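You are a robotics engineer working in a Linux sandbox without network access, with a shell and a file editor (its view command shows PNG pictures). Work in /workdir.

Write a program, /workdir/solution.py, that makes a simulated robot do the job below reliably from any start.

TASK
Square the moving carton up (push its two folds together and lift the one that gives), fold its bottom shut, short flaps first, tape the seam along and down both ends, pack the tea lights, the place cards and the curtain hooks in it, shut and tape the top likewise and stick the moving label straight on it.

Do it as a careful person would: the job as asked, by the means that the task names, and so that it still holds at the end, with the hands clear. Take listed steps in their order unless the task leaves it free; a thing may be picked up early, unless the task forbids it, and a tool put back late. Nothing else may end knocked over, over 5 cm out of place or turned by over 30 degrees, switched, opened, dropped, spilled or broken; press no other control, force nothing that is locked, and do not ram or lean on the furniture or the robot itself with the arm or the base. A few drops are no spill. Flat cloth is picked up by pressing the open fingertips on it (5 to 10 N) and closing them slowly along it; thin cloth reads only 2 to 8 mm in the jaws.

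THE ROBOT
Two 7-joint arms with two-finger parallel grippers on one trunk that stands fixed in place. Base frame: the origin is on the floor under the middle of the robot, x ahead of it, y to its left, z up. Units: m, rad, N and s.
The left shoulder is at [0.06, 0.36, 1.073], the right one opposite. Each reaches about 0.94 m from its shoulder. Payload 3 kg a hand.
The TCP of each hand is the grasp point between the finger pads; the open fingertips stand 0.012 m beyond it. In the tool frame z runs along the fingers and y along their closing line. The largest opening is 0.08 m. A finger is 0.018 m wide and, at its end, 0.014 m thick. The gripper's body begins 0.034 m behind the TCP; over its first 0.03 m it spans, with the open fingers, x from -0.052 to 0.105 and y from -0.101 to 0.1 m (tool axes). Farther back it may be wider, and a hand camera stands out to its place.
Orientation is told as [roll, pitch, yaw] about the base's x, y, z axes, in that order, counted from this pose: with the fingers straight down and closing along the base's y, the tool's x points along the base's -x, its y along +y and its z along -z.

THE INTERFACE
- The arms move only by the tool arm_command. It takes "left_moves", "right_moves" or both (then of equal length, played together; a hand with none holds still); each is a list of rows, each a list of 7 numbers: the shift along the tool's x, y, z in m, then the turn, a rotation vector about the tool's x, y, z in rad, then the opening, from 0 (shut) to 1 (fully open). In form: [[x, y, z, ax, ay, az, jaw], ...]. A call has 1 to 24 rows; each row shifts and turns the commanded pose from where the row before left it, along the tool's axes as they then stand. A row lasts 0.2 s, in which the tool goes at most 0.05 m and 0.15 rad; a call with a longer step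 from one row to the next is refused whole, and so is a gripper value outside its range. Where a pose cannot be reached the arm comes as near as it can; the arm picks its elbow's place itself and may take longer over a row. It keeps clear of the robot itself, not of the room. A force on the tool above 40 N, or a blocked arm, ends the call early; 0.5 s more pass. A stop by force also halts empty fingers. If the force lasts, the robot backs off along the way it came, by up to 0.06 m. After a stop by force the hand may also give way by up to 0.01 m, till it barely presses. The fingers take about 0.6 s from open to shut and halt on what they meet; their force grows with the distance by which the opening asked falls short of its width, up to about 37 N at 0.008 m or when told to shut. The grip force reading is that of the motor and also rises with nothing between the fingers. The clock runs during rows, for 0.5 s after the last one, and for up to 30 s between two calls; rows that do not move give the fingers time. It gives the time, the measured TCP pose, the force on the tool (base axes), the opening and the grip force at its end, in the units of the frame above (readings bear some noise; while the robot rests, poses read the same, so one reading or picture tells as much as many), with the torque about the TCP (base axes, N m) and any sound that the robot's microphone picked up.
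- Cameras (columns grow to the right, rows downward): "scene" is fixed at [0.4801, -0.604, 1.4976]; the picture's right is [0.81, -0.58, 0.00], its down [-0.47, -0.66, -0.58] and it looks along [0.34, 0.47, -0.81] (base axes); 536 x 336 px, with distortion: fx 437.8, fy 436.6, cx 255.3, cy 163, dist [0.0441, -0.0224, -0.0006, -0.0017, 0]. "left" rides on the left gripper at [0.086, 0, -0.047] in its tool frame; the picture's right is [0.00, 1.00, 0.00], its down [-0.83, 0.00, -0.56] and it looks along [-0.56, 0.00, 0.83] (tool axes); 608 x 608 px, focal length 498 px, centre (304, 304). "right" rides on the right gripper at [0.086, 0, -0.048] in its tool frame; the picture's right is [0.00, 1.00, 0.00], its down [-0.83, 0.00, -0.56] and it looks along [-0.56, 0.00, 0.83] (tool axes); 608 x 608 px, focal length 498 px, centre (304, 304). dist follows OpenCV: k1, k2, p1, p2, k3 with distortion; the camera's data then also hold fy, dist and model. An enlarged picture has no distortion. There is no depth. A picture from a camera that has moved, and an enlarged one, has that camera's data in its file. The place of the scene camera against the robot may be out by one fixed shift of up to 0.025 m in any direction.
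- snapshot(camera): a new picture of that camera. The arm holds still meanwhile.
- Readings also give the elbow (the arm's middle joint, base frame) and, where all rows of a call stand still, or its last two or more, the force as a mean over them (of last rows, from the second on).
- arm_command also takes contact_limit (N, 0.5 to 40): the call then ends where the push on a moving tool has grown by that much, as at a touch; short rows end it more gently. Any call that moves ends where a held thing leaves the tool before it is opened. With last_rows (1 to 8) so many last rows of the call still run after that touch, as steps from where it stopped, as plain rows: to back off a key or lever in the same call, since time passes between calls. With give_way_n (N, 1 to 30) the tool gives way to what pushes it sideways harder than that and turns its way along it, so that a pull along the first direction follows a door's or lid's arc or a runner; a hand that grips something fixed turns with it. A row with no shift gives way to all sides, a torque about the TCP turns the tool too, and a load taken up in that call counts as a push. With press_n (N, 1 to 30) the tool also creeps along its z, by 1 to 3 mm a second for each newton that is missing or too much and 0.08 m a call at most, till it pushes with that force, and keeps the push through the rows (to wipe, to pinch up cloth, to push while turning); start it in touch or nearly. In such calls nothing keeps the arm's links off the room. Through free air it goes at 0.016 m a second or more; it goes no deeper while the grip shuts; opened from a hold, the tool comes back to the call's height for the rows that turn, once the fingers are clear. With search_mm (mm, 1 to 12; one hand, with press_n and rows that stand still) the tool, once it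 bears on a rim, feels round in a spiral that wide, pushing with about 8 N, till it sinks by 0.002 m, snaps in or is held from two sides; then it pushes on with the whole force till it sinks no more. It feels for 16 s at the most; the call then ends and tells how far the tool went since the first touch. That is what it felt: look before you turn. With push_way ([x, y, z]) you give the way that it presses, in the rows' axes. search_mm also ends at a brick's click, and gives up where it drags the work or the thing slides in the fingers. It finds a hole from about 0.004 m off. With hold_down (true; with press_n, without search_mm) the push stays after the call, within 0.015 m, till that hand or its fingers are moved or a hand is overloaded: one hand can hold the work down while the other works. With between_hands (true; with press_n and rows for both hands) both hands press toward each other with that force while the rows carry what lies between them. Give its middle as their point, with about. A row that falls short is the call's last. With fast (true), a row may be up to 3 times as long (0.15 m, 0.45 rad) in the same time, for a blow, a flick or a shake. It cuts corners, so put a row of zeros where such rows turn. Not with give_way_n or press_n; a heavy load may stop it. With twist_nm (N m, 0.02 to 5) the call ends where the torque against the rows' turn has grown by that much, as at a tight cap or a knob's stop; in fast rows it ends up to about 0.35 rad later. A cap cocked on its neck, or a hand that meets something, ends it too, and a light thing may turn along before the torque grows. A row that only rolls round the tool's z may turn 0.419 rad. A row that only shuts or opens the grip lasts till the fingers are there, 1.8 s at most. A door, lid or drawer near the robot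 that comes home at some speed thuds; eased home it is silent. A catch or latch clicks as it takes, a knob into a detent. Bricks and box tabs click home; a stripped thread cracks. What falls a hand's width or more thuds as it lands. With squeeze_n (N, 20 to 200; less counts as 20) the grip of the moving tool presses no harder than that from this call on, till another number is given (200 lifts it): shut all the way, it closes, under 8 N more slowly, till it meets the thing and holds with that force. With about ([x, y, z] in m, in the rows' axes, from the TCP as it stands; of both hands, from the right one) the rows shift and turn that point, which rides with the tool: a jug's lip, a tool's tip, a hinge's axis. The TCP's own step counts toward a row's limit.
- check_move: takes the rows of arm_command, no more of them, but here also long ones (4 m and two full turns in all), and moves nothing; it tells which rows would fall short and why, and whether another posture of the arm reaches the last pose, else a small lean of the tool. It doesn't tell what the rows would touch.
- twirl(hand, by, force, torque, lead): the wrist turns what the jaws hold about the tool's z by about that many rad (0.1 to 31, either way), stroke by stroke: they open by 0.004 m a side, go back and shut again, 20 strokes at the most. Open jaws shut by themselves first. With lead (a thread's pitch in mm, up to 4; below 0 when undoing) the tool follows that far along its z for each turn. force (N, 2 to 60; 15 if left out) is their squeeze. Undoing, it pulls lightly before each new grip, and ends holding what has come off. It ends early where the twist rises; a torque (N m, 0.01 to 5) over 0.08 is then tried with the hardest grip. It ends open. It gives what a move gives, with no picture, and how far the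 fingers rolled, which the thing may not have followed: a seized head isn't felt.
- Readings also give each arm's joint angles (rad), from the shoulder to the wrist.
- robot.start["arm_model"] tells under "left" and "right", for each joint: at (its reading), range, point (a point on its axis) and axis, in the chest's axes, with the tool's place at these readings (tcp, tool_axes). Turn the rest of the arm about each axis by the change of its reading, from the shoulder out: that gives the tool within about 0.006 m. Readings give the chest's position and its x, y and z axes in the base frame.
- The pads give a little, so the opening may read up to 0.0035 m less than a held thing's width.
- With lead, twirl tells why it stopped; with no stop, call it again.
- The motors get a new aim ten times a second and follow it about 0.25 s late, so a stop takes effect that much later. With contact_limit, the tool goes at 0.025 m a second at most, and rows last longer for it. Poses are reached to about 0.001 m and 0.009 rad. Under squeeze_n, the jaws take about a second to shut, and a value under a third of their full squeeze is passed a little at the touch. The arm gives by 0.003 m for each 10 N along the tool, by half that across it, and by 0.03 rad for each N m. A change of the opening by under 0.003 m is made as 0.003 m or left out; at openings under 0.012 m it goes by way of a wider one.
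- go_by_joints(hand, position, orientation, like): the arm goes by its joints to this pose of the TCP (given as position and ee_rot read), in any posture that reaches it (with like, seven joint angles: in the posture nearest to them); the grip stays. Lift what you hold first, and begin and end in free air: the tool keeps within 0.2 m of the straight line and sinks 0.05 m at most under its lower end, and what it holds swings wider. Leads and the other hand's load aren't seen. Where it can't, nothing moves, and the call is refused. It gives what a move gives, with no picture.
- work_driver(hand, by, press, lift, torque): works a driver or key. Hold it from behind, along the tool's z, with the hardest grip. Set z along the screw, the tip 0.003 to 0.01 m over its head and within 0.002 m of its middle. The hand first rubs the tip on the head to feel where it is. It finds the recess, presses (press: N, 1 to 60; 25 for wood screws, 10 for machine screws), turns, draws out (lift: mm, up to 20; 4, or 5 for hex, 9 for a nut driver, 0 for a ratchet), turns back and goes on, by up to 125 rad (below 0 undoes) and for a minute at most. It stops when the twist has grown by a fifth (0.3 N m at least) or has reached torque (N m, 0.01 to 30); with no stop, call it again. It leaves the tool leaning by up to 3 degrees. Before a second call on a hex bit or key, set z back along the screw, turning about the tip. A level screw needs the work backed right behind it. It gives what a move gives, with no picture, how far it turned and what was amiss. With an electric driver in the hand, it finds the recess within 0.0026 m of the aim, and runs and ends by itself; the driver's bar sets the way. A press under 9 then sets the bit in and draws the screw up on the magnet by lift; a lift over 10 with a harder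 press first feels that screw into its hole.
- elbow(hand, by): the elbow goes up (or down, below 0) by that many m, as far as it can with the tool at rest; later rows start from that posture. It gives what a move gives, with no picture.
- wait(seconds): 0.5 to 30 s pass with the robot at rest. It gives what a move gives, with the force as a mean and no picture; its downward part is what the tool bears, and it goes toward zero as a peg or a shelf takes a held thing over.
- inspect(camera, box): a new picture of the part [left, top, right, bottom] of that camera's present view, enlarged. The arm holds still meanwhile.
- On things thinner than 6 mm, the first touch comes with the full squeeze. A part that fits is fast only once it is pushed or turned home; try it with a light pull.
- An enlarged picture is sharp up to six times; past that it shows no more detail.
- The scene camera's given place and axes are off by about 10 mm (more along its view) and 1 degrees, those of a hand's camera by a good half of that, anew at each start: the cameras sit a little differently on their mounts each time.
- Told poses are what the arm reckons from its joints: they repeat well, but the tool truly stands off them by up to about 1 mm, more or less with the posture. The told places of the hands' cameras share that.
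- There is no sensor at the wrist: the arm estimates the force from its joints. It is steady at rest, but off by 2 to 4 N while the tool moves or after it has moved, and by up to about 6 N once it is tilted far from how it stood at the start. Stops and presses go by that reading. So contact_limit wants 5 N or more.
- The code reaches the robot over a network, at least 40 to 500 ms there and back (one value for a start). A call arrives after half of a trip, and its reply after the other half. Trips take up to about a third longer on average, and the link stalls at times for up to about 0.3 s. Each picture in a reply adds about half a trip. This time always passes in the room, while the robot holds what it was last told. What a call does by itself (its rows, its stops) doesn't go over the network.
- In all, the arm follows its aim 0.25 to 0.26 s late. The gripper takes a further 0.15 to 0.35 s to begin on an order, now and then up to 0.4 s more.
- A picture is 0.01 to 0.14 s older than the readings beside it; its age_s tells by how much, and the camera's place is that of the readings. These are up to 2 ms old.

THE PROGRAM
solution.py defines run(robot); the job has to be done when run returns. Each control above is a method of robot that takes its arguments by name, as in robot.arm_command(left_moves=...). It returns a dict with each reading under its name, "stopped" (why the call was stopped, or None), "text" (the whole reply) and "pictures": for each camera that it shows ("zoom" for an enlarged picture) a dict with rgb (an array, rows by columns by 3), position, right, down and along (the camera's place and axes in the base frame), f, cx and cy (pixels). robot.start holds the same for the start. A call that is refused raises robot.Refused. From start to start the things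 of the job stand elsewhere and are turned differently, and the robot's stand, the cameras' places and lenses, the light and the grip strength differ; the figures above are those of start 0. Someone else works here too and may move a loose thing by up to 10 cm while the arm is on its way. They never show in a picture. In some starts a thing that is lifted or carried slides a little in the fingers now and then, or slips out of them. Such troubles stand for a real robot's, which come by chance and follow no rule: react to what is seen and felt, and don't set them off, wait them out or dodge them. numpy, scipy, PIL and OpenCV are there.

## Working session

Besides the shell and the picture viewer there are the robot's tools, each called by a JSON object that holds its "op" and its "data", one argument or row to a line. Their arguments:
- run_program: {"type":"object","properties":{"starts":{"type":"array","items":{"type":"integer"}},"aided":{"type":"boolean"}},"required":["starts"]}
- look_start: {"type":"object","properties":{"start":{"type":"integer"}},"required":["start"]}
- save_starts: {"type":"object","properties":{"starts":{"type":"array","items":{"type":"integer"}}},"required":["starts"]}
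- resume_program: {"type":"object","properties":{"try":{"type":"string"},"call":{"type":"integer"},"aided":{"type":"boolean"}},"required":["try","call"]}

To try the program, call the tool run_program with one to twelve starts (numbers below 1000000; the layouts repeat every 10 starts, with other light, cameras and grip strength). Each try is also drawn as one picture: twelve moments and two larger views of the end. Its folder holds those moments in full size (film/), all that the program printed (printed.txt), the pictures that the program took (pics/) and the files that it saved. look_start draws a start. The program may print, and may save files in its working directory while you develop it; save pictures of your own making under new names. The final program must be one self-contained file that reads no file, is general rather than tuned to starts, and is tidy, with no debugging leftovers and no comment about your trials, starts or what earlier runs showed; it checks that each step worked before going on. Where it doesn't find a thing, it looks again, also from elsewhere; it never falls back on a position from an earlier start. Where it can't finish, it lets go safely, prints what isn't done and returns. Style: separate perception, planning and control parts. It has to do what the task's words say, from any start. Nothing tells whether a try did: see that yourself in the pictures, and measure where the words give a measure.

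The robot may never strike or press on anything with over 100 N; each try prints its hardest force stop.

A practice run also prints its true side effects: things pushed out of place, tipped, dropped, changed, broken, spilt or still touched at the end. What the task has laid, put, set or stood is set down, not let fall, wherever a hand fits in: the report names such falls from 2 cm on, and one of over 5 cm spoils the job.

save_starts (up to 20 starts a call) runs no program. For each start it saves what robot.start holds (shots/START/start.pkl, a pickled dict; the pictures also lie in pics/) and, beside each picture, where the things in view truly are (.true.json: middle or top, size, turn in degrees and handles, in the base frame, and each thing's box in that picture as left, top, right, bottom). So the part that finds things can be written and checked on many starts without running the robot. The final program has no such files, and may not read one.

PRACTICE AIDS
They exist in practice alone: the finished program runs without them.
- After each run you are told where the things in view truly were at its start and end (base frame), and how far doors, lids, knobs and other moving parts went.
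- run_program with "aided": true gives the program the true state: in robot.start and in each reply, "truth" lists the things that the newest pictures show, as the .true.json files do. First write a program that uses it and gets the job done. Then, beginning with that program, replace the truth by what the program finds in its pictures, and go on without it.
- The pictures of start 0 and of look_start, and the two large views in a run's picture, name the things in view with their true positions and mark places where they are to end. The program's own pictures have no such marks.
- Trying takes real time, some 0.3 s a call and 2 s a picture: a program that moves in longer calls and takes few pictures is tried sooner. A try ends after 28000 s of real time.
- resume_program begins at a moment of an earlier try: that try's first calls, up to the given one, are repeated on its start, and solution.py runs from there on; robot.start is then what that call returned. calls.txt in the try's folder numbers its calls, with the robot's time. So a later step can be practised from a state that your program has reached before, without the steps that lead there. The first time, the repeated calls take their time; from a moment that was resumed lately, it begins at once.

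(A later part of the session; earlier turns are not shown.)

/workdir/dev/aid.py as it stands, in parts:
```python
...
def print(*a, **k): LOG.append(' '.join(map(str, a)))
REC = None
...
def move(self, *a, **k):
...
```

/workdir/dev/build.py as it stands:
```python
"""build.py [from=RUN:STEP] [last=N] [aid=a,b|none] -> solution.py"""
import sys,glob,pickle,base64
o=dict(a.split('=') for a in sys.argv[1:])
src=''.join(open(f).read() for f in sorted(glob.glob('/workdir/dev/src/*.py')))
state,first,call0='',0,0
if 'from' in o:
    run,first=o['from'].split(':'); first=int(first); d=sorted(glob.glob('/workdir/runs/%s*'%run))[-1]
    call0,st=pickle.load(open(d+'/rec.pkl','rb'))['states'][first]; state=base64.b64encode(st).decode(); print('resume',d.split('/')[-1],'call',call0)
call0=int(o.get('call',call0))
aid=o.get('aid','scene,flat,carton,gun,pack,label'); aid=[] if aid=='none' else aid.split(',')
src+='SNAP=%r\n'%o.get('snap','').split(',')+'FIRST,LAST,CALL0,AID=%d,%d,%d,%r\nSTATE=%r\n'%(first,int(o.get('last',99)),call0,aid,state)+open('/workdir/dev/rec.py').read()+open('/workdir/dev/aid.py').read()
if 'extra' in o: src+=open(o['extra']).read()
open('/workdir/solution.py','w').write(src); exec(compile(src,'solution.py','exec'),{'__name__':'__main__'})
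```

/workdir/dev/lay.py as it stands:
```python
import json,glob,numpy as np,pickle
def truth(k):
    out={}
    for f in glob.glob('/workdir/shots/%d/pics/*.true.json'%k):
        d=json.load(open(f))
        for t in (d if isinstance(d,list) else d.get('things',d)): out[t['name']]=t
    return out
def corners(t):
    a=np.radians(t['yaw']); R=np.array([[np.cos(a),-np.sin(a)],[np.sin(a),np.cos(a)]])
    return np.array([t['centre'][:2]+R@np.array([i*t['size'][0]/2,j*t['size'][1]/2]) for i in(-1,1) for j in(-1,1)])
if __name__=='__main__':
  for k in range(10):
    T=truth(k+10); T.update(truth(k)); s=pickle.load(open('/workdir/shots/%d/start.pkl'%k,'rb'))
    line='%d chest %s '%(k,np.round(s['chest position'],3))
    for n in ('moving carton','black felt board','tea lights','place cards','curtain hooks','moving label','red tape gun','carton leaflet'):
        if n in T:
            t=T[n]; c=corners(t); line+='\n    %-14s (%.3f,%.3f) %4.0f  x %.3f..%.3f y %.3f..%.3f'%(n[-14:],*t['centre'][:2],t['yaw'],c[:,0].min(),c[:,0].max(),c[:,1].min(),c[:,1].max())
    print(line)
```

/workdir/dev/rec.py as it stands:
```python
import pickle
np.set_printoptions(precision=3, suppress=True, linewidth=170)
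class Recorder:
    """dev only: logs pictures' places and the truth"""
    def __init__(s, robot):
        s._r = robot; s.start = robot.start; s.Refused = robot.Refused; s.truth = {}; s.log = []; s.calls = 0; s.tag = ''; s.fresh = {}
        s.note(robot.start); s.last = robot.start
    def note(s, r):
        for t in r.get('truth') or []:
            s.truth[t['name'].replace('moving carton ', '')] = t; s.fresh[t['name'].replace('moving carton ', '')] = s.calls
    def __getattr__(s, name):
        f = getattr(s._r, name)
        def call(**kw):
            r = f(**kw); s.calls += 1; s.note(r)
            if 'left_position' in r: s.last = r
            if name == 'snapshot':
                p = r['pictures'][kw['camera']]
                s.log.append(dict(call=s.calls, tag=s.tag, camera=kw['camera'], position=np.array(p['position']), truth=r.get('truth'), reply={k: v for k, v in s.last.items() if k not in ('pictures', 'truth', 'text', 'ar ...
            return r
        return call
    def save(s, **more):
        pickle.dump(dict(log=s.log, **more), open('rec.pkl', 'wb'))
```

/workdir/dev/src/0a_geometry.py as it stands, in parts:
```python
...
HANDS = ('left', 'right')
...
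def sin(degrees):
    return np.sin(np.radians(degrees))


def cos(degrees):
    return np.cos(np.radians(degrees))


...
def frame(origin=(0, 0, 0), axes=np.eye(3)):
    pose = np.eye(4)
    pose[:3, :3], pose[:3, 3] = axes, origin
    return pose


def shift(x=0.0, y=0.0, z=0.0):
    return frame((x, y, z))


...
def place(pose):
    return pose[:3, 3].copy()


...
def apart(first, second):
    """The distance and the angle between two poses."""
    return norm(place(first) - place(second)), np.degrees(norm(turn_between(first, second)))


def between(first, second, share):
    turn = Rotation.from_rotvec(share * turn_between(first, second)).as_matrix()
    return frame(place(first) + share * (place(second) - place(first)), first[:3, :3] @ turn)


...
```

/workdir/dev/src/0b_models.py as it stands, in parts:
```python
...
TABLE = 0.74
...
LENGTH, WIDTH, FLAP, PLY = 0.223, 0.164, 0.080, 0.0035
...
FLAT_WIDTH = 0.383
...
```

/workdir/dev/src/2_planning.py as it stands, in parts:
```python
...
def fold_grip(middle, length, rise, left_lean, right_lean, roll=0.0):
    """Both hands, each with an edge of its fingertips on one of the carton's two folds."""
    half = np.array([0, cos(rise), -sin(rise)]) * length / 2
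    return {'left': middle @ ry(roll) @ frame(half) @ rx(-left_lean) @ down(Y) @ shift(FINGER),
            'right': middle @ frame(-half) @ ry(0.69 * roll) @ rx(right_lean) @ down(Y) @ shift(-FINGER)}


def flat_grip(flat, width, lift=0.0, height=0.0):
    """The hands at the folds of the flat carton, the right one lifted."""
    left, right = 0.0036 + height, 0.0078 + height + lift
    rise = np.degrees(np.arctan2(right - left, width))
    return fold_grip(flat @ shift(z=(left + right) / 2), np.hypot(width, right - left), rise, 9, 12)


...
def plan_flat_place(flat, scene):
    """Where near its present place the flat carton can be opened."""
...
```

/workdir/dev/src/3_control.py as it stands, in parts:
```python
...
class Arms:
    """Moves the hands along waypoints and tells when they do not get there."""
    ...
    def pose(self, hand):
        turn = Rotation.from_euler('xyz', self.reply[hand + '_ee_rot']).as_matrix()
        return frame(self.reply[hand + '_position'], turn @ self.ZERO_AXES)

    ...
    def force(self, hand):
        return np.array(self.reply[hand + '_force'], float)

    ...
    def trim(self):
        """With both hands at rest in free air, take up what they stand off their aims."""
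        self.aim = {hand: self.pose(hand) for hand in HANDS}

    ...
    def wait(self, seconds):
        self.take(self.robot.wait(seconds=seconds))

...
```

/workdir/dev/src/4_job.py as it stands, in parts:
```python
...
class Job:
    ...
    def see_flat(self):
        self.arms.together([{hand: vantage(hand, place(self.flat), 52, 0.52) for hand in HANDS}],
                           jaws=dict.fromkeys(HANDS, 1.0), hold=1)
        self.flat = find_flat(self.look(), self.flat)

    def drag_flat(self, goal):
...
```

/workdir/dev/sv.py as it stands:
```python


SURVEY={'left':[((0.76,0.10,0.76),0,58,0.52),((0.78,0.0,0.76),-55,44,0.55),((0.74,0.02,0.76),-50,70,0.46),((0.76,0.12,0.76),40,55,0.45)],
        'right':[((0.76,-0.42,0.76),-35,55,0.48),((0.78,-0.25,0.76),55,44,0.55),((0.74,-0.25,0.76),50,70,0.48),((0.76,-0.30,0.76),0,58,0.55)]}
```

View /workdir/v/b.png

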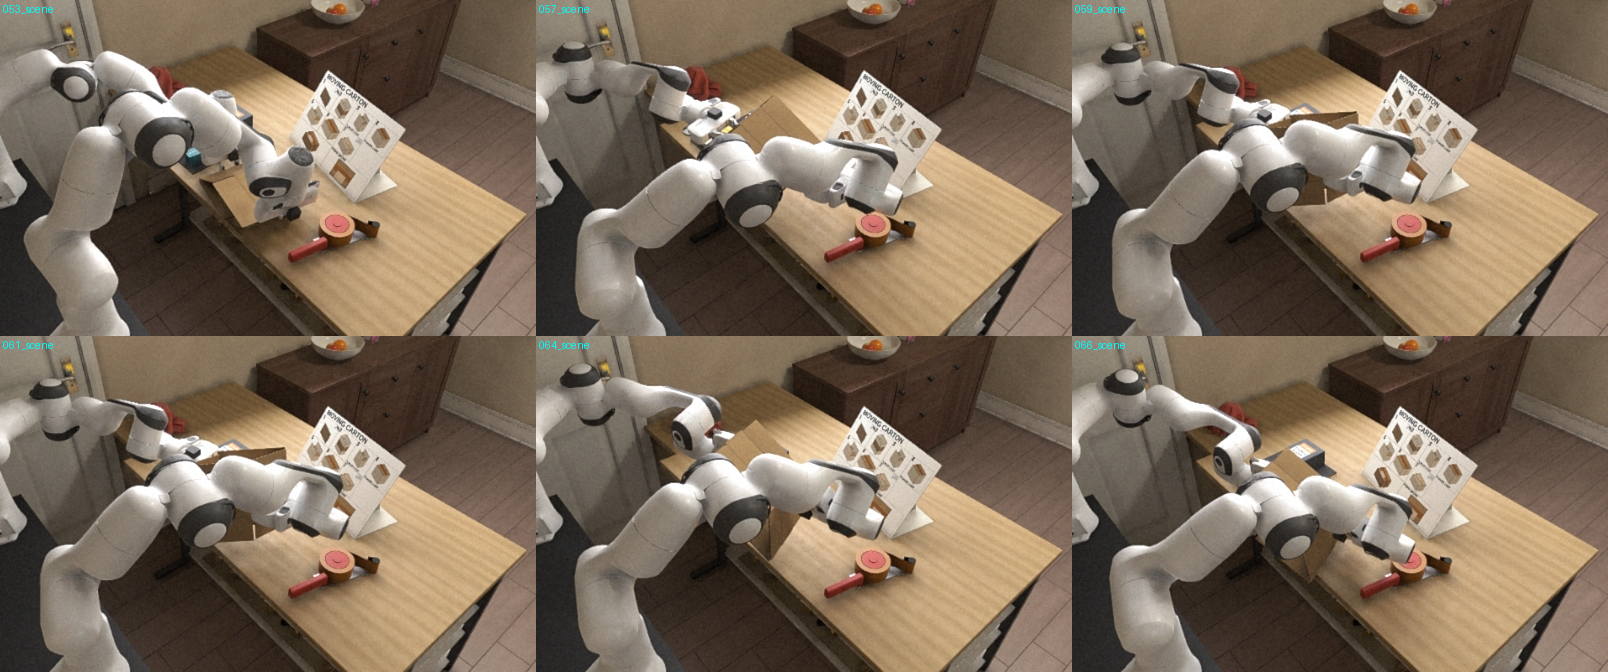

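```bash
cd /workdir && for s in 30 31 38; do echo == $s; sed -n '38,56p' runs/071_start$s/calls.txt | cut -c1-150; done; cat dev/off.py; cat dev/ik.py | head -50; cat dev/t10.py
```

```text
== 30
38 59.4 s snapshot
39 61.9 s arm_command
40 62.2 s snapshot
41 66.1 s arm_command
42 69.7 s arm_command
43 70.1 s snapshot
44 75.5 s arm_command
45 79.6 s arm_command
46 80.0 s snapshot
47 82.7 s arm_command
48 83.0 s snapshot
49 84.7 s arm_command
50 85.0 s snapshot
51 90.6 s arm_command
52 90.8 s snapshot
53 94.2 s arm_command
54 94.5 s snapshot
55 97.6 s arm_command
56 97.9 s snapshot
== 31
38 57.5 s arm_command
39 57.7 s snapshot
40 60.2 s arm_command
41 60.4 s snapshot
42 61.9 s arm_command
43 62.1 s snapshot
44 67.8 s arm_command
45 67.9 s snapshot
46 71.0 s arm_command
47 71.2 s snapshot
48 74.1 s arm_command
49 74.3 s snapshot
50 76.0 s arm_command
51 76.2 s snapshot
52 80.3 s go_by_joints
53 84.6 s go_by_joints
54 84.8 s snapshot
55 85.0 s snapshot
56 86.3 s wait
== 38
38 56.2 s snapshot
39 58.7 s arm_command
40 59.0 s snapshot
41 62.9 s arm_command
42 66.5 s arm_command
43 66.7 s snapshot
44 71.1 s arm_command
45 74.7 s arm_command
46 75.0 s snapshot
47 77.7 s arm_command
48 78.1 s snapshot
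49 79.8 s arm_command
50 80.0 s snapshot
51 85.4 s arm_command
52 85.6 s snapshot
53 88.9 s arm_command
54 89.2 s snapshot
55 92.3 s arm_command
56 92.5 s snapshot
import pickle,glob,json,os,sys,time
from PIL import Image
for f in sorted(glob.glob('/workdir/dev/src/[012]*.py')): exec(open(f).read())
if 'SURVEY' not in globals(): exec(open('/workdir/dev/sv.py').read())
np.set_printoptions(precision=3,suppress=True,linewidth=170)
def picture(path):
    d=json.load(open(path[:-4]+'.json')); d={k:(np.array(v) if isinstance(v,list) else v) for k,v in d.items()}
    d['rgb']=np.array(Image.open(path).convert('RGB')); return d
def handposes(reply):
    return {h:(frame(reply[h+'_position'],Rotation.from_euler('xyz',reply[h+'_ee_rot']).as_matrix()@np.diag([-1.,1,-1])),reply[h+'_finger_gap']) for h in HANDS}
class Run:
    def __init__(s,name):
        s.dir=sorted(glob.glob('/workdir/runs/%s*'%name))[-1]; s.rec=pickle.load(open(glob.glob(s.dir+'/**/rec.pkl',recursive=True)[0],'rb')); s.log=s.rec['log']
        s.files={}
        for f in glob.glob(s.dir+'/pics/*.png'): s.files[int(os.path.basename(f)[:3])]=f
        fs=[f for k,f in sorted(s.files.items()) if k>0][-len(s.log):]
        for e,f in zip(s.log,fs): e['file']=f
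        s.mount=s.rec.get('mount') or {h:np.eye(4) for h in HANDS}
    def view(s,i):
        e=s.log[i]; p=picture(e['file']); assert np.allclose(p['position'],e['position'],atol=1e-3)
        v=View(p,e['camera'],handposes(e['reply']) if 'left_position' in e['reply'] else {h:(viewpoint(*SURVEY[h][i//2]),0.08) for h in HANDS},s.mount[e['camera']]); v.truth={t['name'].replace('moving carton ',''):t for t in e['truth'] or []}; return v
def sheet(ims,cols,size=None,path='/workdir/v/a.png'):
    if size: ims=[cv2.resize(i,(size,int(size*i.shape[0]/i.shape[1])),interpolation=cv2.INTER_AREA) for i in ims]
    ims=ims+[ims[0]*0]*(-len(ims)%cols)
    Image.fromarray(np.vstack([np.hstack(ims[i:i+cols]) for i in range(0,len(ims),cols)])).save(path)
def dots(v,pts,col=(0,255,0),im=None,r=0):
    im=v.rgb.copy() if im is None else im
    for u in v.pixels(np.array(pts)):
        if 0<=u[0]<607 and 0<=u[1]<607: cv2.circle(im,(int(round(u[0])),int(round(u[1]))),r,col,-1)
    return im
def up(im): return np.ascontiguousarray(im[::-1,::-1])
def boxline(b,n=30):
    c=b.corners(); return np.vstack([np.linspace(c[i],c[j],n) for i in range(8) for j in range(i) if bin(i^j).count('1')==1])
def tbox(t): return Box(frame(t['centre'])@rz(t['yaw']),t['size'])
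import math
exec(open('/workdir/dev/t10.py').read().split("_best=")[0]); exec(open('/workdir/dev/kin.py').read())
_s=pickle.load(open('/workdir/shots/0/start.pkl','rb')); K={h:Kin(_s['arm_model'][h],np.array([0,0,1.073])) for h in HANDS}
def nat(h,M):
    S=[q for q in K[h].all(M[:3,3],M[:3,:3],n=24) if K[h].fk(q)[2][3][2]>1.05 and q[1]>-1.2 and abs(q[0])<1.6]
    if not S: return 'none'
    mar=lambda q:np.minimum(q-K[h].lo,K[h].hi-q).min()
    q=max(S,key=mar); return '%s lim %.2f elbow %s n=%d'%(np.round(q,1),mar(q),np.round(K[h].fk(q)[2][3],2),len(S))
exec(open('dev/off.py').read()); sys.path.insert(0,'dev')
from lay import truth
EDGE=[0.565,0.555,0.55,0.56,0.615,0.565,0.57,0.58,0.545,0.575]
GUN={0:(0.654,-0.504,-11),1:(0.67,-0.53,-12),2:(0.66,-0.60,-5),3:(0.66,-0.56,0),4:(0.71,-0.67,6),5:(0.66,-0.44,-15),6:(0.682,-0.529,10),7:(0.669,-0.662,22),8:(0.67,-0.585,-6),9:(0.683,-0.514,13)}
def scene(k):
    T=truth(k+10); T.update(truth(k)); P=lambda t,d=0: frame(t['centre'])@rz(t['yaw']+d)
    g=GUN[k]; S=Scene(EDGE[k],Box(shift(z=0.0005)@P(T['black felt board'],90),BOARD_SIZE),P(T['moving label'],90),shift(g[0],g[1],GUN_HEIGHT)@rz(g[2]-90)@shift(0.039,0.238),{n:Box(P(T[n]),PACK_SIZES[n]) for n in PACK_SIZES})
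    F=P(T['moving carton'],90)@shift(0,-0.08); F[2,3]=TABLE
    return S,F
_best=best_of
def best_of(c,cost,margins):
    b=_best(c,cost,margins); m=np.array(list(margins(b))); print('     ',np.array(b),'short:',[(i,round(x*1000)) for i,x in enumerate(m) if x<0]); return b
if __name__=='__main__':
  for k in range(10):
    S,F=scene(k); t=time.time(); print(k)
    plan_flat_place(F,S); W=plan_work_place(S); plan_standing_spot(W,S); print('      %.1fs'%(time.time()-t))
```

```bash
cd /workdir && cat > dev/x4.py <<'EOF'
_tog = Arms.together
def together(self, grips, **k):
    import sys; f = sys._getframe(1)
    if f.f_code.co_name == 'square_up' and k.get('speed') in (0.012, 0.008) and place(grips[-1]['left'])[2] > TABLE + 0.2:
        if len(grips) == 1:
            g0 = dict(self.aim); grips = [{h: between(g0[h], grips[0][h], s) for h in HANDS} for s in (0.33, 0.66, 1)]
        for i, g in enumerate(grips):
            _tog(self, [g], **k)
            if len(grips) == 3 or i >= 2:
                REC.snapshot(camera='left'); REC.snapshot(camera='right'); t = REC.truth['moving carton']
                print('  wp', i, 'p', len(REC.log), 'c%s y%.0f t%.0f w%s' % (np.round(t['centre'], 3), t['yaw'], t['tilt'], REC.truth['left wall']['now']))
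                for h in HANDS: print('      ', h, 'F', np.round(self.force(h)), 'e', np.round((place(self.pose(h)) - place(self.aim[h])) * 1000), 'a %.1f' % apart(self.pose(h), self.aim[h])[1], np.round(self.reply[h + '_joint angles'], 2), 'el', np.round(self.reply[h + '_elbow'], 2))
        return
    return _tog(self, grips, **k)
Arms.together = together
EOF
python3 dev/build.py last=2 extra=dev/x4.py
```

```text
(no output)
```

{"op": "run_program", "data": {
  "starts": [30,31,38],
  "aided": true
}}

```text
start 30: the program ran to its end; ended at 92 s after 64 calls; force stops 1, the hardest at 42 N; side effects: moving carton right is still touched; moving carton left top is still touched; moving carton right top is still touched; picture: runs/072_start30/film.png
truly, at the start (base frame, m): moving carton middle [0.738, -0.127, 0.742], turned -94.0 degrees; tea lights middle [0.657, 0.07, 0.77], turned -7.0 degrees; moving carton inside top [0.693, -0.124, 0.823], turned -94.0 degrees; place cards middle [0.636, 0.19, 0.764], turned -93.0 degrees; curtain hooks middle [0.721, 0.186, 0.766], turned -84.0 degrees; moving label middle [0.851, 0.138, 0.824], turned -89.0 degrees; moving carton back bottom flap middle [0.637, -0.281, 0.751], turned to 0.0 degrees (shut 90.0, open 0.0); moving carton back wall middle [0.728, -0.286, 0.751], turned to 178.0 degrees (shut 90.0, open 0.0); moving carton front bottom flap middle [0.647, -0.121, 0.742], turned to 0.0 degrees (shut 90.0, open 0.0); moving carton left bottom flap middle [0.652, -0.091, 0.748], turned to 0.0 degrees (shut 90.0, open 0.0); moving carton left wall middle [0.74, -0.097, 0.748], turned to 2.0 degrees (shut 90.0, open 0.0); moving carton back top flap middle [0.819, -0.292, 0.751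], turned to 0.0 degrees (shut 90.0, open 0.0); black felt board middle [0.771, 0.147, 0.744], turned -89.0 degrees; moving carton front top flap middle [0.829, -0.132, 0.742], turned to 0.0 degrees (shut 90.0, open 0.0); moving carton left top flap middle [0.827, -0.102, 0.748], turned to 0.0 degrees (shut 90.0, open 0.0); red tape gun middle [0.749, -0.506, 0.769], turned -11.0 degrees
truly, at the end (base frame, m): moving carton middle [0.728, -0.184, 0.908], turned -53.0 degrees; moving label middle [0.851, 0.138, 0.824], turned -89.0 degrees; moving carton left top flap middle [0.587, -0.09, 0.99], turned to 10.5 degrees (shut 90.0, open 0.0); moving carton right top flap middle [0.72, -0.26, 1.012], turned to 0.0 degrees (shut 90.0, open 0.0); moving carton right wall middle [0.713, -0.276, 0.927], turned to 124.8 degrees (shut 90.0, open 0.0); moving carton left wall middle [0.58, -0.098, 0.904], turned to 124.9 degrees (shut 90.0, open 0.0); moving carton back top flap middle [0.57, -0.175, 1.012], turned to -4.4 degrees (shut 90.0, open 0.0); moving carton front top flap middle [0.735, -0.167, 0.998], turned to 0.1 degrees (shut 90.0, open 0.0); moving carton back wall middle [0.566, -0.19, 0.922], turned to 55.2 degrees (shut 90.0, open 0.0); moving carton right bottom flap middle [0.707, -0.292, 0.841], turned to -0.0 degrees (shut 90.0, open 0.0); moving carton left bottom flap middle [0.574, -0.114, 0.818], turned to 0.0 degrees (shut 90.0, open 0.0); moving carton back bottom flap middle [0.558, -0.207, 0.833], turned to -0.3 degrees (shut 90.0, open 0.0); red tape gun middle [0.749, -0.506, 0.769], turned -11.0 degrees; label feeder middle [0.877, 0.138, 0.786], turned -89.0 degrees; carton leaflet middle [1.077, -0.267, 0.873], turned -102.0 degrees
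truly, parts that move: moving carton back bottom flap turns from 90 (shut) to 0 (open) degrees: 0 at the start, -0.3 to 0 on the way, -0.3 at the end; moving carton back wall turns from 90 (shut) to 0 (open) degrees: 178 at the start, 45 to 178 on the way, 55.2 at the end; moving carton front bottom flap turns from 90 (shut) to 0 (open) degrees: 0 at the start, 0 to 0 on the way, -0 at the end; moving carton left bottom flap turns from 90 (shut) to 0 (open) degrees: 0 at the start, 0 to 0 on the way, 0 at the end; moving carton left wall turns from 90 (shut) to 0 (open) degrees: 2 at the start, 2 to 135 on the way, 124.9 at the end; moving carton back top flap turns from 90 (shut) to 0 (open) degrees: 0 at the start, -10.9 to 0 on the way, -4.4 at the end; moving carton front top flap turns from 90 (shut) to 0 (open) degrees: 0 at the start, 0 to 0.1 on the way, 0.1 at the end; moving carton left top flap turns from 90 (shut) to 0 (open) degrees: 0 at the start, 0 to 16.6 on the way, 10.5 at the end
FAILED Trouble('the arm stopped: stopped in row 2 (right hand): the force on the tool passed its limit at 42 N (the readings are from after the stop); the commanded pose is now the measured one') [('s

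start 31: the program ran to its end; ended at 76 s after 59 calls; force stops 1, the hardest at 42 N; side effects: moving carton right is still touched; moving carton left is still touched; moving carton left top is still touched; moving carton right top is still touched; picture: runs/072_start31/film.png
truly, at the start (base frame, m): moving carton middle [0.736, -0.14, 0.742], turned -93.0 degrees; tea lights middle [0.671, 0.053, 0.77], turned -6.0 degrees; moving carton inside top [0.691, -0.138, 0.823], turned -93.0 degrees; place cards middle [0.647, 0.172, 0.764], turned -92.0 degrees; curtain hooks middle [0.732, 0.171, 0.766], turned -83.0 degrees; moving label middle [0.864, 0.126, 0.824], turned -88.0 degrees; moving carton back bottom flap middle [0.636, -0.295, 0.751], turned to 0.0 degrees (shut 90.0, open 0.0); moving carton front bottom flap middle [0.645, -0.135, 0.742], turned to 0.0 degrees (shut 90.0, open 0.0); moving carton left bottom flap middle [0.65, -0.105, 0.748], turned to 0.0 degrees (shut 90.0, open 0.0); moving carton back wall middle [0.727, -0.3, 0.751], turned to 178.0 degrees (shut 90.0, open 0.0); moving carton left wall middle [0.738, -0.11, 0.748], turned to 2.0 degrees (shut 90.0, open 0.0); moving carton back top flap middle [0.819, -0.305, 0.751], turned to 0.0 degrees (shut 90.0, open 0.0); moving carton front top flap middle [0.827, -0.145, 0.742], turned to 0.0 degrees (shut 90.0, open 0.0); moving carton left top flap middle [0.825, -0.115, 0.748], turned to 0.0 degrees (shut 90.0, open 0.0); black felt board middle [0.783, 0.133, 0.744], turned -88.0 degrees
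truly, at the end (base frame, m): moving carton middle [0.627, -0.269, 0.802], turned -86.0 degrees; tea lights middle [0.671, 0.053, 0.77], turned -6.0 degrees; place cards middle [0.647, 0.172, 0.764], turned -92.0 degrees; curtain hooks middle [0.732, 0.171, 0.766], turned -83.0 degrees; moving label middle [0.864, 0.126, 0.824], turned -88.0 degrees; moving carton left wall middle [0.617, -0.159, 0.94], turned to 135.0 degrees (shut 90.0, open 0.0); moving carton left top flap middle [0.705, -0.155, 0.942], turned to 1.4 degrees (shut 90.0, open 0.0); moving carton right top flap middle [0.718, -0.342, 0.824], turned to 1.5 degrees (shut 90.0, open 0.0); moving carton right wall middle [0.63, -0.347, 0.823], turned to 135.0 degrees (shut 90.0, open 0.0); moving carton back wall middle [0.621, -0.237, 0.961], turned to 45.0 degrees (shut 90.0, open 0.0); moving carton back top flap middle [0.712, -0.232, 0.963], turned to 0.0 degrees (shut 90.0, open 0.0); moving carton front top flap middle [0.718, -0.264, 0.804], turned to 0.0 degrees (shut 90.0, open 0.0); moving carton left bottom flap middle [0.53, -0.163, 0.938], turned to 0.0 degrees (shut 90.0, open 0.0); moving carton back bottom flap middle [0.53, -0.242, 0.959], turned to -0.1 degrees (shut 90.0, open 0.0); moving carton front bottom flap middle [0.536, -0.275, 0.8], turned to 1.2 degrees (shut 90.0, open 0.0); red tape gun middle [0.76, -0.551, 0.769], turned -28.0 degrees
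truly, parts that move: moving carton back bottom flap turns from 90 (shut) to 0 (open) degrees: 0 at the start, -0.1 to 0 on the way, -0.1 at the end; moving carton front bottom flap turns from 90 (shut) to 0 (open) degrees: 0 at the start, 0 to 1.2 on the way, 1.2 at the end; moving carton left bottom flap turns from 90 (shut) to 0 (open) degrees: 0 at the start, 0 to 0 on the way, 0 at the end; moving carton back wall turns from 90 (shut) to 0 (open) degrees: 178 at the start, 45 to 178 on the way, 45 at the end; moving carton left wall turns from 90 (shut) to 0 (open) degrees: 2 at the start, 2 to 135 on the way, 135 at the end; moving carton back top flap turns from 90 (shut) to 0 (open) degrees: 0 at the start, 0 to 0 on the way, 0 at the end; moving carton front top flap turns from 90 (shut) to 0 (open) degrees: 0 at the start, 0 to 0.1 on the way, 0 at the end; moving carton left top flap turns from 90 (shut) to 0 (open) degrees: 0 at the start, 0 to 1.4 on the way, 1.4 at the end
FAILED Trouble('the arm stopped: stopped in row 11 (left hand): the force on the tool passed its limit at 42 N (the readings are from after the stop); the commanded pose is now the measured one') [('s

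start 38: the program ran to its end; ended at 111 s after 72 calls; force stops 0; side effects: none; picture: runs/072_start38/film.png
truly, at the start (base frame, m): moving carton middle [0.71, -0.219, 0.742], turned -95.0 degrees; tea lights middle [0.635, 0.021, 0.77], turned -7.0 degrees; moving carton inside top [0.666, -0.215, 0.823], turned -95.0 degrees; place cards middle [0.614, 0.14, 0.764], turned -93.0 degrees; curtain hooks middle [0.699, 0.136, 0.766], turned -84.0 degrees; moving label middle [0.83, 0.088, 0.824], turned -89.0 degrees; moving carton front bottom flap middle [0.619, -0.211, 0.742], turned to 0.0 degrees (shut 90.0, open 0.0); moving carton left bottom flap middle [0.626, -0.181, 0.748], turned to 0.0 degrees (shut 90.0, open 0.0); moving carton back bottom flap middle [0.606, -0.37, 0.751], turned to 0.0 degrees (shut 90.0, open 0.0); black felt board middle [0.749, 0.097, 0.744], turned -89.0 degrees; moving carton right bottom flap middle [0.607, -0.4, 0.745], turned to -0.0 degrees (shut 90.0, open 0.0); moving carton left wall middle [0.713, -0.188, 0.748], turned to 2.0 degrees (shut 90.0, open 0.0); moving carton back wall middle [0.697, -0.378, 0.751], turned to 178.0 degrees (shut 90.0, open 0.0); label feeder middle [0.856, 0.088, 0.786], turned -89.0 degrees; moving carton right wall middle [0.694, -0.408, 0.745], turned to 2.0 degrees (shut 90.0, open 0.0); moving carton left top flap middle [0.8, -0.196, 0.748], turned to 0.0 degrees (shut 90.0, open 0.0)
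truly, at the end (base frame, m): tea lights middle [0.635, 0.03, 0.77], turned -4.0 degrees; moving carton inside top [0.205, -0.256, 0.083], turned -40.0 degrees; place cards middle [0.614, 0.14, 0.764], turned -93.0 degrees; curtain hooks middle [0.699, 0.136, 0.766], turned -84.0 degrees; moving label middle [0.83, 0.088, 0.824], turned -89.0 degrees
truly, parts that move: moving carton front bottom flap turns from 90 (shut) to 0 (open) degrees: 0 at the start, 0 to 0.1 on the way, 0 at the end; moving carton left bottom flap turns from 90 (shut) to 0 (open) degrees: 0 at the start, 0 to 0 on the way, 0 at the end; moving carton back bottom flap turns from 90 (shut) to 0 (open) degrees: 0 at the start, 0 to 0 on the way, 0 at the end; moving carton right bottom flap turns from 90 (shut) to 0 (open) degrees: -0 at the start, -0 to -0 on the way, -0 at the end; moving carton left wall turns from 90 (shut) to 0 (open) degrees: 2 at the start, 2 to 84.2 on the way, 82.6 at the end; moving carton back wall turns from 90 (shut) to 0 (open) degrees: 178 at the start, 95.8 to 178 on the way, 97.4 at the end; moving carton right wall turns from 90 (shut) to 0 (open) degrees: 2 at the start, 2 to 84.2 on the way, 82.6 at the end; moving carton left top flap turns from 90 (shut) to 0 (open) degrees: 0 at the start, 0 to 0 on the way, 0 at the end
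  carton (0.190 -0.290 0.793|140) off [-273  358] corner 97 [None, None, None, None] tilt 0
```

```bash
cd /workdir && for s in 30 31 38; do echo == $s; cat runs/072_start$s/log.txt | cut -c1-170 | sed -n '4,60p'; done; ls runs/072_start38/pics | grep png | tr '\n' ' '
```

```text
== 30
  flat (0.732 -0.207 0.740|-4) guess (0.732 -0.207 0.740|-4)
   #21 drag_flat:926  r F[-1 -3  8] e[0 0 0] 
   #22 drag_flat:928  r F[5 1 6] e[0 0 0] 
  flat (0.697 -0.216 0.740|-12) guess (0.692 -0.217 0.740|-14)
   #28 drag_flat:926  r F[ 1 -1  8] e[0 0 0] 
   #29 drag_flat:928  r F[4 0 8] e[0 0 0] 
  flat (0.690 -0.216 0.740|-12) guess (0.687 -0.216 0.740|-12)
   #37 square_up:946  l F[ 5 26  0] e[ 6 15  0] r F[ -5 -27  -1] e[ -1 -16   1] 
   #40 square_up:950  l F[1 8 0] e[2 4 1] r F[-1 -6  1] e[ 1 -4  2] 
  wp 2 p 18 c[ 0.687 -0.146  0.838] y-97 t10 w48.5
       left F [ 0.  2. -2.] e [-0.  0. -0.] a 0.4 [ 0.11  0.88  0.5   1.44 -0.06  0.78 -1.22] el [0.34 0.29 1.22]
       right F [-0. -3. -0.] e [ 0. -1.  1.] a 0.1 [-0.09  0.37 -0.09  1.98  0.7   0.96  1.05] el [ 0.25 -0.38  1.34]
  wp 3 p 20 c[ 0.655 -0.124  0.889] y-86 t17 w53.9
       left F [-1.  0. -2.] e [ 0. -0.  0.] a 0.3 [-0.28  0.7   0.86  1.92  0.29  0.42 -1.39] el [0.31 0.37 1.28]
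       right F [-0. -2. -0.] e [ 0. -1.  1.] a 0.2 [-0.2   0.47 -0.03  1.78  0.79  1.29  0.89] el [ 0.27 -0.4   1.32]
  wp 4 p 22 c[ 0.601 -0.113  0.909] y-75 t25 w61.7
       left F [-0. -0.  0.] e [0. 1. 0.] a 0.4 [-0.7   0.98  1.34  2.25  0.48 -0.06 -1.64] el [0.32 0.48 1.23]
       right F [ 2. -3.  0.] e [-0. -1.  1.] a 0.4 [-0.27  0.67  0.05  1.52  0.84  1.6   0.81] el [ 0.31 -0.42  1.27]
  wp 5 p 24 c[ 0.603 -0.127  0.904] y-76 t34 w84.5
       left F [ 0. -2. -1.] e [-0.  1. -0.] a 0.3 [-0.8   1.73  1.5   2.21  0.45 -0.13 -2.19] el [0.34 0.53 1.02]
       right F [ 1. -1. -2.] e [0. 0. 1.] a 0.3 [-0.4   0.87  0.18  1.42  1.08  1.88  0.81] el [ 0.34 -0.46  1.22]
  wp 0 p 26 c[ 0.722 -0.136  0.906] y-58 t89 w94.1
       left F [ 0. -1. -0.] e [-0.  0. -0.] a 0.3 [-0.74  1.73  1.52  2.16  0.44 -0.14 -2.17] el [0.35 0.51 1.02]
       right F [ 2. -2. -2.] e [ 0. -0.  1.] a 0.3 [-0.38  0.82  0.19  1.49  1.09  1.84  0.8 ] el [ 0.33 -0.45  1.23]
   #57 square_up:951  l F[-5  7 -1] e[-1  3  0] r F[ 6 -9 -2] e[ 2 -6  0] 
  wp 1 p 28 c[ 0.73  -0.159  0.912] y-56 t88 w113.0
       left F [-5.  7. -1.] e [-1.  3. -0.] a 0.6 [-0.68  1.71  1.53  2.11  0.44 -0.14 -2.15] el [0.35 0.49 1.02]
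       right F [ 6. -9. -2.] e [ 2. -6.  0.] a 0.3 [-0.37  0.78  0.19  1.54  1.11  1.81  0.79] el [ 0.33 -0.45  1.24]
   #60 square_up:951  l F[-21  32   0] e[-5 11 -2] r F[ 21 -34  -3] e[  8 -22   0] 
  wp 2 p 30 c[ 0.727 -0.202  0.914] y-55 t82 w135.0
       left F [-21.  32.  -0.] e [-5. 11. -2.] a 2.6 [-0.64  1.67  1.52  2.08  0.44 -0.1  -2.12] el [0.36 0.48 1.04]
       right F [ 21. -34.  -3.] e [  8. -22.   0.] a 2.3 [-0.37  0.75  0.2   1.58  1.13  1.77  0.79] el [ 0.32 -0.44  1.25]
   #63 square_up:953  l F[-5  7  0] e[0 0 0] r F[ 5 -7 -3] e[0 0 0] 
FAILED Trouble('the arm stopped: stopped in row 2 (right hand): the force on the tool passed its limit at 42 N (the readings are from after the stop); the commanded pose 
== 31
  flat (0.732 -0.220 0.740|-3) guess (0.732 -0.220 0.740|-3)
   #21 drag_flat:926  r F[-2  0  7] e[0 0 0] 
   #22 drag_flat:928  r F[0 4 6] e[0 0 0] 
  flat (0.732 -0.227 0.740|-3) guess (0.732 -0.230 0.740|-3)
   #30 square_up:946  l F[-2 28  3] e[ 6 15  0] r F[ -3 -29   0] e[  0 -16   2] 
   #33 square_up:950  l F[-1  8  1] e[1 4 1] r F[-1 -6  0] e[ 0 -3  2] 
  wp 2 p 16 c[ 0.718 -0.169  0.838] y-92 t10 w48.7
       left F [ 0.  1. -2.] e [-0. -0.  0.] a 0.4 [ 0.17  0.96  0.48  1.29 -0.1   0.81 -1.11] el [0.35 0.27 1.19]
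       right F [ 0. -3. -4.] e [ 1. -1.  2.] a 0.2 [-0.11  0.56 -0.12  1.68  0.65  1.12  1.03] el [ 0.29 -0.4   1.3 ]
  wp 3 p 18 c[ 0.69  -0.177  0.889] y-88 t17 w54.1
       left F [-0.  2. -3.] e [-0. -0. -0.] a 0.2 [-0.12  0.85  0.78  1.63  0.15  0.53 -1.29] el [0.34 0.33 1.24]
       right F [ 1. -2. -4.] e [-0. -1.  1.] a 0.2 [-0.25  0.57 -0.06  1.62  0.79  1.36  0.9 ] el [ 0.29 -0.42  1.29]
  wp 4 p 20 c[ 0.641 -0.187  0.91 ] y-85 t25 w61.4
       left F [-1.  2. -1.] e [-0.  0.  0.] a 0.3 [-0.4   1.01  1.14  1.85  0.33  0.26 -1.55] el [0.35 0.4  1.21]
       right F [ 0. -1. -6.] e [ 1. -2.  1.] a 0.2 [-0.36  0.66 -0.01  1.54  0.9   1.59  0.81] el [ 0.3  -0.45  1.27]
  wp 5 p 22 c[ 0.641 -0.201  0.904] y-86 t34 w84.3
       left F [-1.  1. -1.] e [0. 0. 0.] a 0.2 [-0.52  1.6   1.44  1.81  0.34  0.21 -1.98] el [0.37 0.45 1.05]
       right F [ 1. -1. -6.] e [ 1. -0.  1.] a 0.3 [-0.5   0.85  0.12  1.44  1.13  1.87  0.8 ] el [ 0.32 -0.49  1.22]
   #47 square_up:951  r F[ 0 -2 -6] e[ 1 -1  1] 
  wp 0 p 24 c[ 0.768 -0.221  0.943] y-58 t103 w101.9
       left F [-2.  0. -0.] e [ 0.  0. -0.] a 0.2 [-0.46  1.6   1.45  1.76  0.34  0.2  -1.97] el [0.38 0.43 1.05]
       right F [ 0. -2. -6.] e [ 1. -1.  1.] a 0.3 [-0.46  0.81  0.1   1.5   1.16  1.85  0.79] el [ 0.32 -0.48  1.23]
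   #50 square_up:951  r F[ 0 -1 -6] e[1 0 2] 
  wp 1 p 26 c[ 0.753 -0.237  0.91 ] y-53 t83 w118.6
       left F [-0.  2. -1.] e [-1.  0. -0.] a 0.2 [-0.4   1.6   1.46  1.71  0.33  0.19 -1.96] el [0.38 0.41 1.06]
       right F [-0. -1. -6.] e [ 1. -0.  2.] a 0.3 [-0.44  0.77  0.11  1.56  1.18  1.82  0.78] el [ 0.32 -0.47  1.24]
   #53 square_up:951  l F[-7 17  0] e[-1  7  0] r F[  8 -17  -8] e[  3 -10   1] 
  wp 2 p 28 c[ 0.755 -0.265  0.916] y-52 t83 w135.0
       left F [-7. 17.  0.] e [-1.  7. -0.] a 1.2 [-0.36  1.59  1.46  1.66  0.33  0.22 -1.94] el [0.39 0.39 1.06]
       right F [  8. -17.  -8.] e [  3. -10.   1.] a 1.0 [-0.43  0.74  0.12  1.6   1.2   1.78  0.78] el [ 0.31 -0.46  1.25]
   #56 square_up:953  l F[-11  23   0] e[-1  9  0] r F[ 10 -24  -7] e[  5 -15   1] 
   #57 square_up:954  l F[-3 19  8] e[3 9 3] r F[  3 -20 -14] e[  3 -13  -2] 
   #58 square_up:955  r F[ 1 -3 -7] e[0 0 0] 
FAILED Trouble('the arm stopped: stopped in row 11 (left hand): the force on the tool passed its limit at 42 N (the readings are from after the stop); the commanded pose 
== 38
  flat (0.703 -0.299 0.740|-5) guess (0.703 -0.299 0.740|-5)
   #21 drag_flat:926  r F[1 0 7] e[0 0 0] 
   #22 drag_flat:928  r F[ 4 -2  8] e[0 0 0] 
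  flat (0.685 -0.290 0.740|-5) guess (0.683 -0.289 0.740|-5)
   #28 drag_flat:926  r F[-1 -1  8] e[0 0 0] 
   #29 drag_flat:928  r F[ 3 -5  8] e[0 0 0] 
  flat (0.686 -0.282 0.740|-5) guess (0.685 -0.280 0.740|-5)
   #37 square_up:946  l F[ 0 30  5] e[ 5 14  0] r F[ -2 -30   1] e[ -2 -17   2] 
   #39 square_up:947  r F[ 0 -5  1] e[-1 -4  1] 
   #40 square_up:950  l F[0 8 3] e[2 4 1] r F[ 1 -7  1] e[-1 -4  3] 
  wp 2 p 18 c[ 0.677 -0.219  0.838] y-94 t10 w48.6
       left F [-1.  2. -0.] e [-0.  0. -1.] a 0.3 [ 0.23  0.96  0.49  1.31 -0.12  0.78 -1.06] el [0.34 0.25 1.2 ]
       right F [ 1. -5.  0.] e [-1. -1.  1.] a 0.1 [-0.2   0.44 -0.11  1.86  0.64  1.08  0.96] el [ 0.26 -0.41  1.32]
  wp 3 p 20 c[ 0.657 -0.217  0.889] y-92 t17 w53.8
       left F [-2.  1.  1.] e [-0. -0.  0.] a 0.3 [-0.07  0.87  0.8   1.61  0.11  0.53 -1.27] el [0.34 0.32 1.23]
       right F [ 0. -5.  1.] e [-1. -1.  1.] a 0.5 [-0.32  0.45 -0.07  1.8   0.78  1.32  0.83] el [ 0.26 -0.43  1.32]
  wp 4 p 22 c[ 0.617 -0.215  0.909] y-90 t25 w61.4
       left F [-4.  2. -1.] e [ 0.  1. -0.] a 0.4 [-0.35  1.04  1.14  1.81  0.26  0.3  -1.53] el [0.36 0.39 1.2 ]
       right F [ 3. -5.  0.] e [-1. -2.  1.] a 0.5 [-0.42  0.52 -0.03  1.76  0.92  1.54  0.74] el [ 0.27 -0.46  1.3 ]
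   #51 square_up:950  l F[-5  5  0] e[0 0 0] 
  wp 5 p 24 c[ 0.716 -0.244  0.923] y-67 t88 w82.6
       left F [-5.  5.  0.] e [ 0.  0. -0.] a 0.2 [-0.46  1.59  1.43  1.76  0.3   0.28 -1.94] el [0.38 0.43 1.06]
       right F [ 1. -5. -0.] e [-1. -1.  2.] a 0.4 [-0.56  0.72  0.08  1.66  1.14  1.85  0.7 ] el [ 0.29 -0.5   1.26]
  wp 0 p 26 c[ 0.234 -0.221  0.002] y-40 t0 w82.6
       left F [-4.  4.  0.] e [ 0.  0. -0.] a 0.2 [-0.4   1.56  1.43  1.71  0.37  0.28 -1.98] el [0.38 0.41 1.06]
       right F [ 2. -5.  1.] e [-2. -0.  1.] a 0.3 [-0.53  0.68  0.09  1.72  1.16  1.82  0.7 ] el [ 0.29 -0.49  1.27]
   #57 square_up:951  l F[-6  4  2] e[0 0 0] 
  wp 1 p 28 c[ 0.234 -0.221  0.002] y-40 t0 w82.6
       left F [-6.  4.  2.] e [-0.  0.  0.] a 0.2 [-0.34  1.56  1.44  1.66  0.36  0.26 -1.96] el [0.38 0.39 1.06]
       right F [ 2. -4.  1.] e [-1. -1.  1.] a 0.2 [-0.51  0.65  0.1   1.76  1.18  1.79  0.7 ] el [ 0.29 -0.48  1.27]
  wp 2 p 30 c[ 0.234 -0.221  0.002] y-40 t0 w82.6
       left F [-3.  4.  1.] e [-0. -1.  0.] a 0.2 [-0.27  1.56  1.44  1.6   0.36  0.26 -1.95] el [0.39 0.37 1.07]
       right F [ 2. -4.  0.] e [-1. -0.  2.] a 0.4 [-0.49  0.62  0.12  1.8   1.2   1.76  0.7 ] el [ 0.28 -0.47  1.28]
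  carton (0.190 -0.290 0.793|140) off [-273  358] corner 97 [None, None, None, None] tilt 0
000_left.png 000_right.png 000_scene.png 002_left.png 003_right.png 005_left.png 007_right.png 009_left.png 010_right.png 013_left.png 014_right.png 016_left.png 017_right.png 021_left.png 022_right.png 030_left.png 031_right.png 039_left.png 040_right.png 053_left.png 055_right.png 057_left.png 058_right.png 061_left.png 062_right.png 064_left.png 065_right.png 068_left.png 069_right.png 071_left.png 072_right.png 074_left.png 075_right.png 087_left.png 088_right.png 
```

```bash
cd /workdir && cat > dev/x4.py <<'EOF'
def pivot_grip(flat, corner, tilt, ll, rl, squeeze=0.0):
    B = np.array([0, 0.1735 - LENGTH, 0.0036])
    A = B + LENGTH * np.array([0, cos(tilt), sin(tilt)]); C = B + WIDTH * np.array([0, -cos(corner - tilt), sin(corner - tilt)])
    d = A - C
    return fold_grip(flat @ frame((A + C) / 2), norm(d) - squeeze, np.degrees(np.arctan2(-d[2], d[1])), ll, rl)
def square_up(self):
    arms = self.arms
    self.see_flat()
    for _ in range(3):
        goal = plan_flat_place(self.flat, self.scene)
        if np.allclose(goal, self.flat): break
        self.drag_flat(goal); self.see_flat()
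    flat, wide = self.flat, FLAT_WIDTH + 0.011
    arms.together([flat_grip(flat, wide + 0.01, height=0.14), flat_grip(flat, wide, height=0.016)], jaws={'left': 0.6, 'right': 0.0}, hold=3)
    arms.trim()
    arms.together([flat_grip(flat, wide)], speed=0.008)
    arms.together([flat_grip(flat, 0.347)], speed=0.003)
    arms.together([flat_grip(flat, 0.347, lift=0.085)], speed=0.003)
    def rep(s):
        REC.snapshot(camera='left'); t = REC.truth['moving carton']
        print(s, 'p', len(REC.log), 'c%s y%.0f t%.0f w%s' % (np.round(t['centre'], 3), t['yaw'], t['tilt'], REC.truth['left wall']['now']), np.round(arms.force('left')), np.round(arms.force('right')))
    rep('lift')
    P = [(30, 0, 9, 12), (36, 0, 9, 12), (45, 0, 9, 15), (52, 0, 9, 20), (58, 3, 9, 25), (64, 9, 12, 30), (70, 14, 15, 30), (75, 18, 18, 30), (80, 21, 20, 30), (85, 24, 20, 30), (90, 27, 22, 30)]
    G = [pivot_grip(flat, *p) for p in P]
    for k in (2, 4, 6, 8, 10):
        arms.together(G[1:k + 1], speed=0.008, turn_speed=3, hold=2); rep('at %d' % P[k][0])
        arms.together(G[k::-1], speed=0.008, turn_speed=3, hold=2); rep('   back')
        if REC.truth['left wall']['now'] > 60: break
    arms.wait(20); rep('20 s')
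    arms.move(right=[shift(y=-0.03) @ arms.aim['right'], shift(0, -0.05, 0.15) @ arms.aim['right']], speed=0.01); rep('free')
    arms.wait(20); rep('20 s')
Job.square_up = square_up
EOF
python3 dev/build.py last=2 extra=dev/x4.py
```

```text
(no output)
```

{"op": "run_program", "data": {
  "starts": [31],
  "aided": true
}}

```text
start 31: the program ran to its end; ended at 146 s after 63 calls; force stops 0; side effects: none; picture: runs/073_start31/film.png
truly, at the start (base frame, m): moving carton middle [0.736, -0.14, 0.742], turned -93.0 degrees; tea lights middle [0.671, 0.053, 0.77], turned -6.0 degrees; moving carton inside top [0.691, -0.138, 0.823], turned -93.0 degrees; place cards middle [0.647, 0.172, 0.764], turned -92.0 degrees; curtain hooks middle [0.732, 0.171, 0.766], turned -83.0 degrees; moving label middle [0.864, 0.126, 0.824], turned -88.0 degrees; moving carton back bottom flap middle [0.636, -0.295, 0.751], turned to 0.0 degrees (shut 90.0, open 0.0); moving carton front bottom flap middle [0.645, -0.135, 0.742], turned to 0.0 degrees (shut 90.0, open 0.0); moving carton left bottom flap middle [0.65, -0.105, 0.748], turned to 0.0 degrees (shut 90.0, open 0.0); moving carton back wall middle [0.727, -0.3, 0.751], turned to 178.0 degrees (shut 90.0, open 0.0); moving carton left wall middle [0.738, -0.11, 0.748], turned to 2.0 degrees (shut 90.0, open 0.0); moving carton back top flap middle [0.819, -0.305, 0.751], turned to 0.0 degrees (shut 90.0, open 0.0); moving carton front top flap middle [0.827, -0.145, 0.742], turned to 0.0 degrees (shut 90.0, open 0.0); moving carton left top flap middle [0.825, -0.115, 0.748], turned to 0.0 degrees (shut 90.0, open 0.0); black felt board middle [0.783, 0.133, 0.744], turned -88.0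 degrees
truly, at the end (base frame, m): moving carton middle [0.731, -0.164, 0.742], turned -93.0 degrees; tea lights middle [0.671, 0.053, 0.77], turned -6.0 degrees; place cards middle [0.647, 0.172, 0.764], turned -92.0 degrees; curtain hooks middle [0.732, 0.171, 0.766], turned -83.0 degrees; moving label middle [0.864, 0.126, 0.824], turned -88.0 degrees; moving carton left wall middle [0.733, -0.134, 0.754], turned to 6.2 degrees (shut 90.0, open 0.0); moving carton left top flap middle [0.82, -0.139, 0.754], turned to 0.0 degrees (shut 90.0, open 0.0); moving carton left bottom flap middle [0.646, -0.128, 0.754], turned to -0.0 degrees (shut 90.0, open 0.0); moving carton front top flap middle [0.822, -0.17, 0.742], turned to 0.1 degrees (shut 90.0, open 0.0); moving carton front bottom flap middle [0.64, -0.159, 0.742], turned to 0.3 degrees (shut 90.0, open 0.0); black felt board middle [0.783, 0.133, 0.744], turned -88.0 degrees; label feeder middle [0.89, 0.127, 0.786], turned -88.0 degrees; red tape gun middle [0.76, -0.551, 0.769], turned -28.0 degrees; moving carton back wall middle [0.721, -0.323, 0.763], turned to 173.8 degrees (shut 90.0, open 0.0); moving carton back top flap middle [0.813, -0.328, 0.763], turned to 0.0 degrees (shut 90.0, open 0.0); moving carton back bottom flap middle [0.63, -0.317, 0.763], turned to 0.0 degrees (shut 90.0, open 0.0)
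truly, parts that move: moving carton back bottom flap turns from 90 (shut) to 0 (open) degrees: 0 at the start, 0 to 0 on the way, 0 at the end; moving carton front bottom flap turns from 90 (shut) to 0 (open) degrees: 0 at the start, 0 to 0.3 on the way, 0.3 at the end; moving carton left bottom flap turns from 90 (shut) to 0 (open) degrees: 0 at the start, 0 to 0 on the way, -0 at the end; moving carton back wall turns from 90 (shut) to 0 (open) degrees: 178 at the start, 144.5 to 178 on the way, 173.8 at the end; moving carton left wall turns from 90 (shut) to 0 (open) degrees: 2 at the start, 2 to 35.5 on the way, 6.2 at the end; moving carton back top flap turns from 90 (shut) to 0 (open) degrees: 0 at the start, 0 to 0 on the way, 0 at the end; moving carton front top flap turns from 90 (shut) to 0 (open) degrees: 0 at the start, 0 to 0.1 on the way, 0.1 at the end; moving carton left top flap turns from 90 (shut) to 0 (open) degrees: 0 at the start, 0 to 0 on the way, 0 at the end
20 s p 28 c[ 0.731 -0.164  0.742] y-93 t0 w6.2 [-1. -0. -1.] [ 1.  1. -2.]
```

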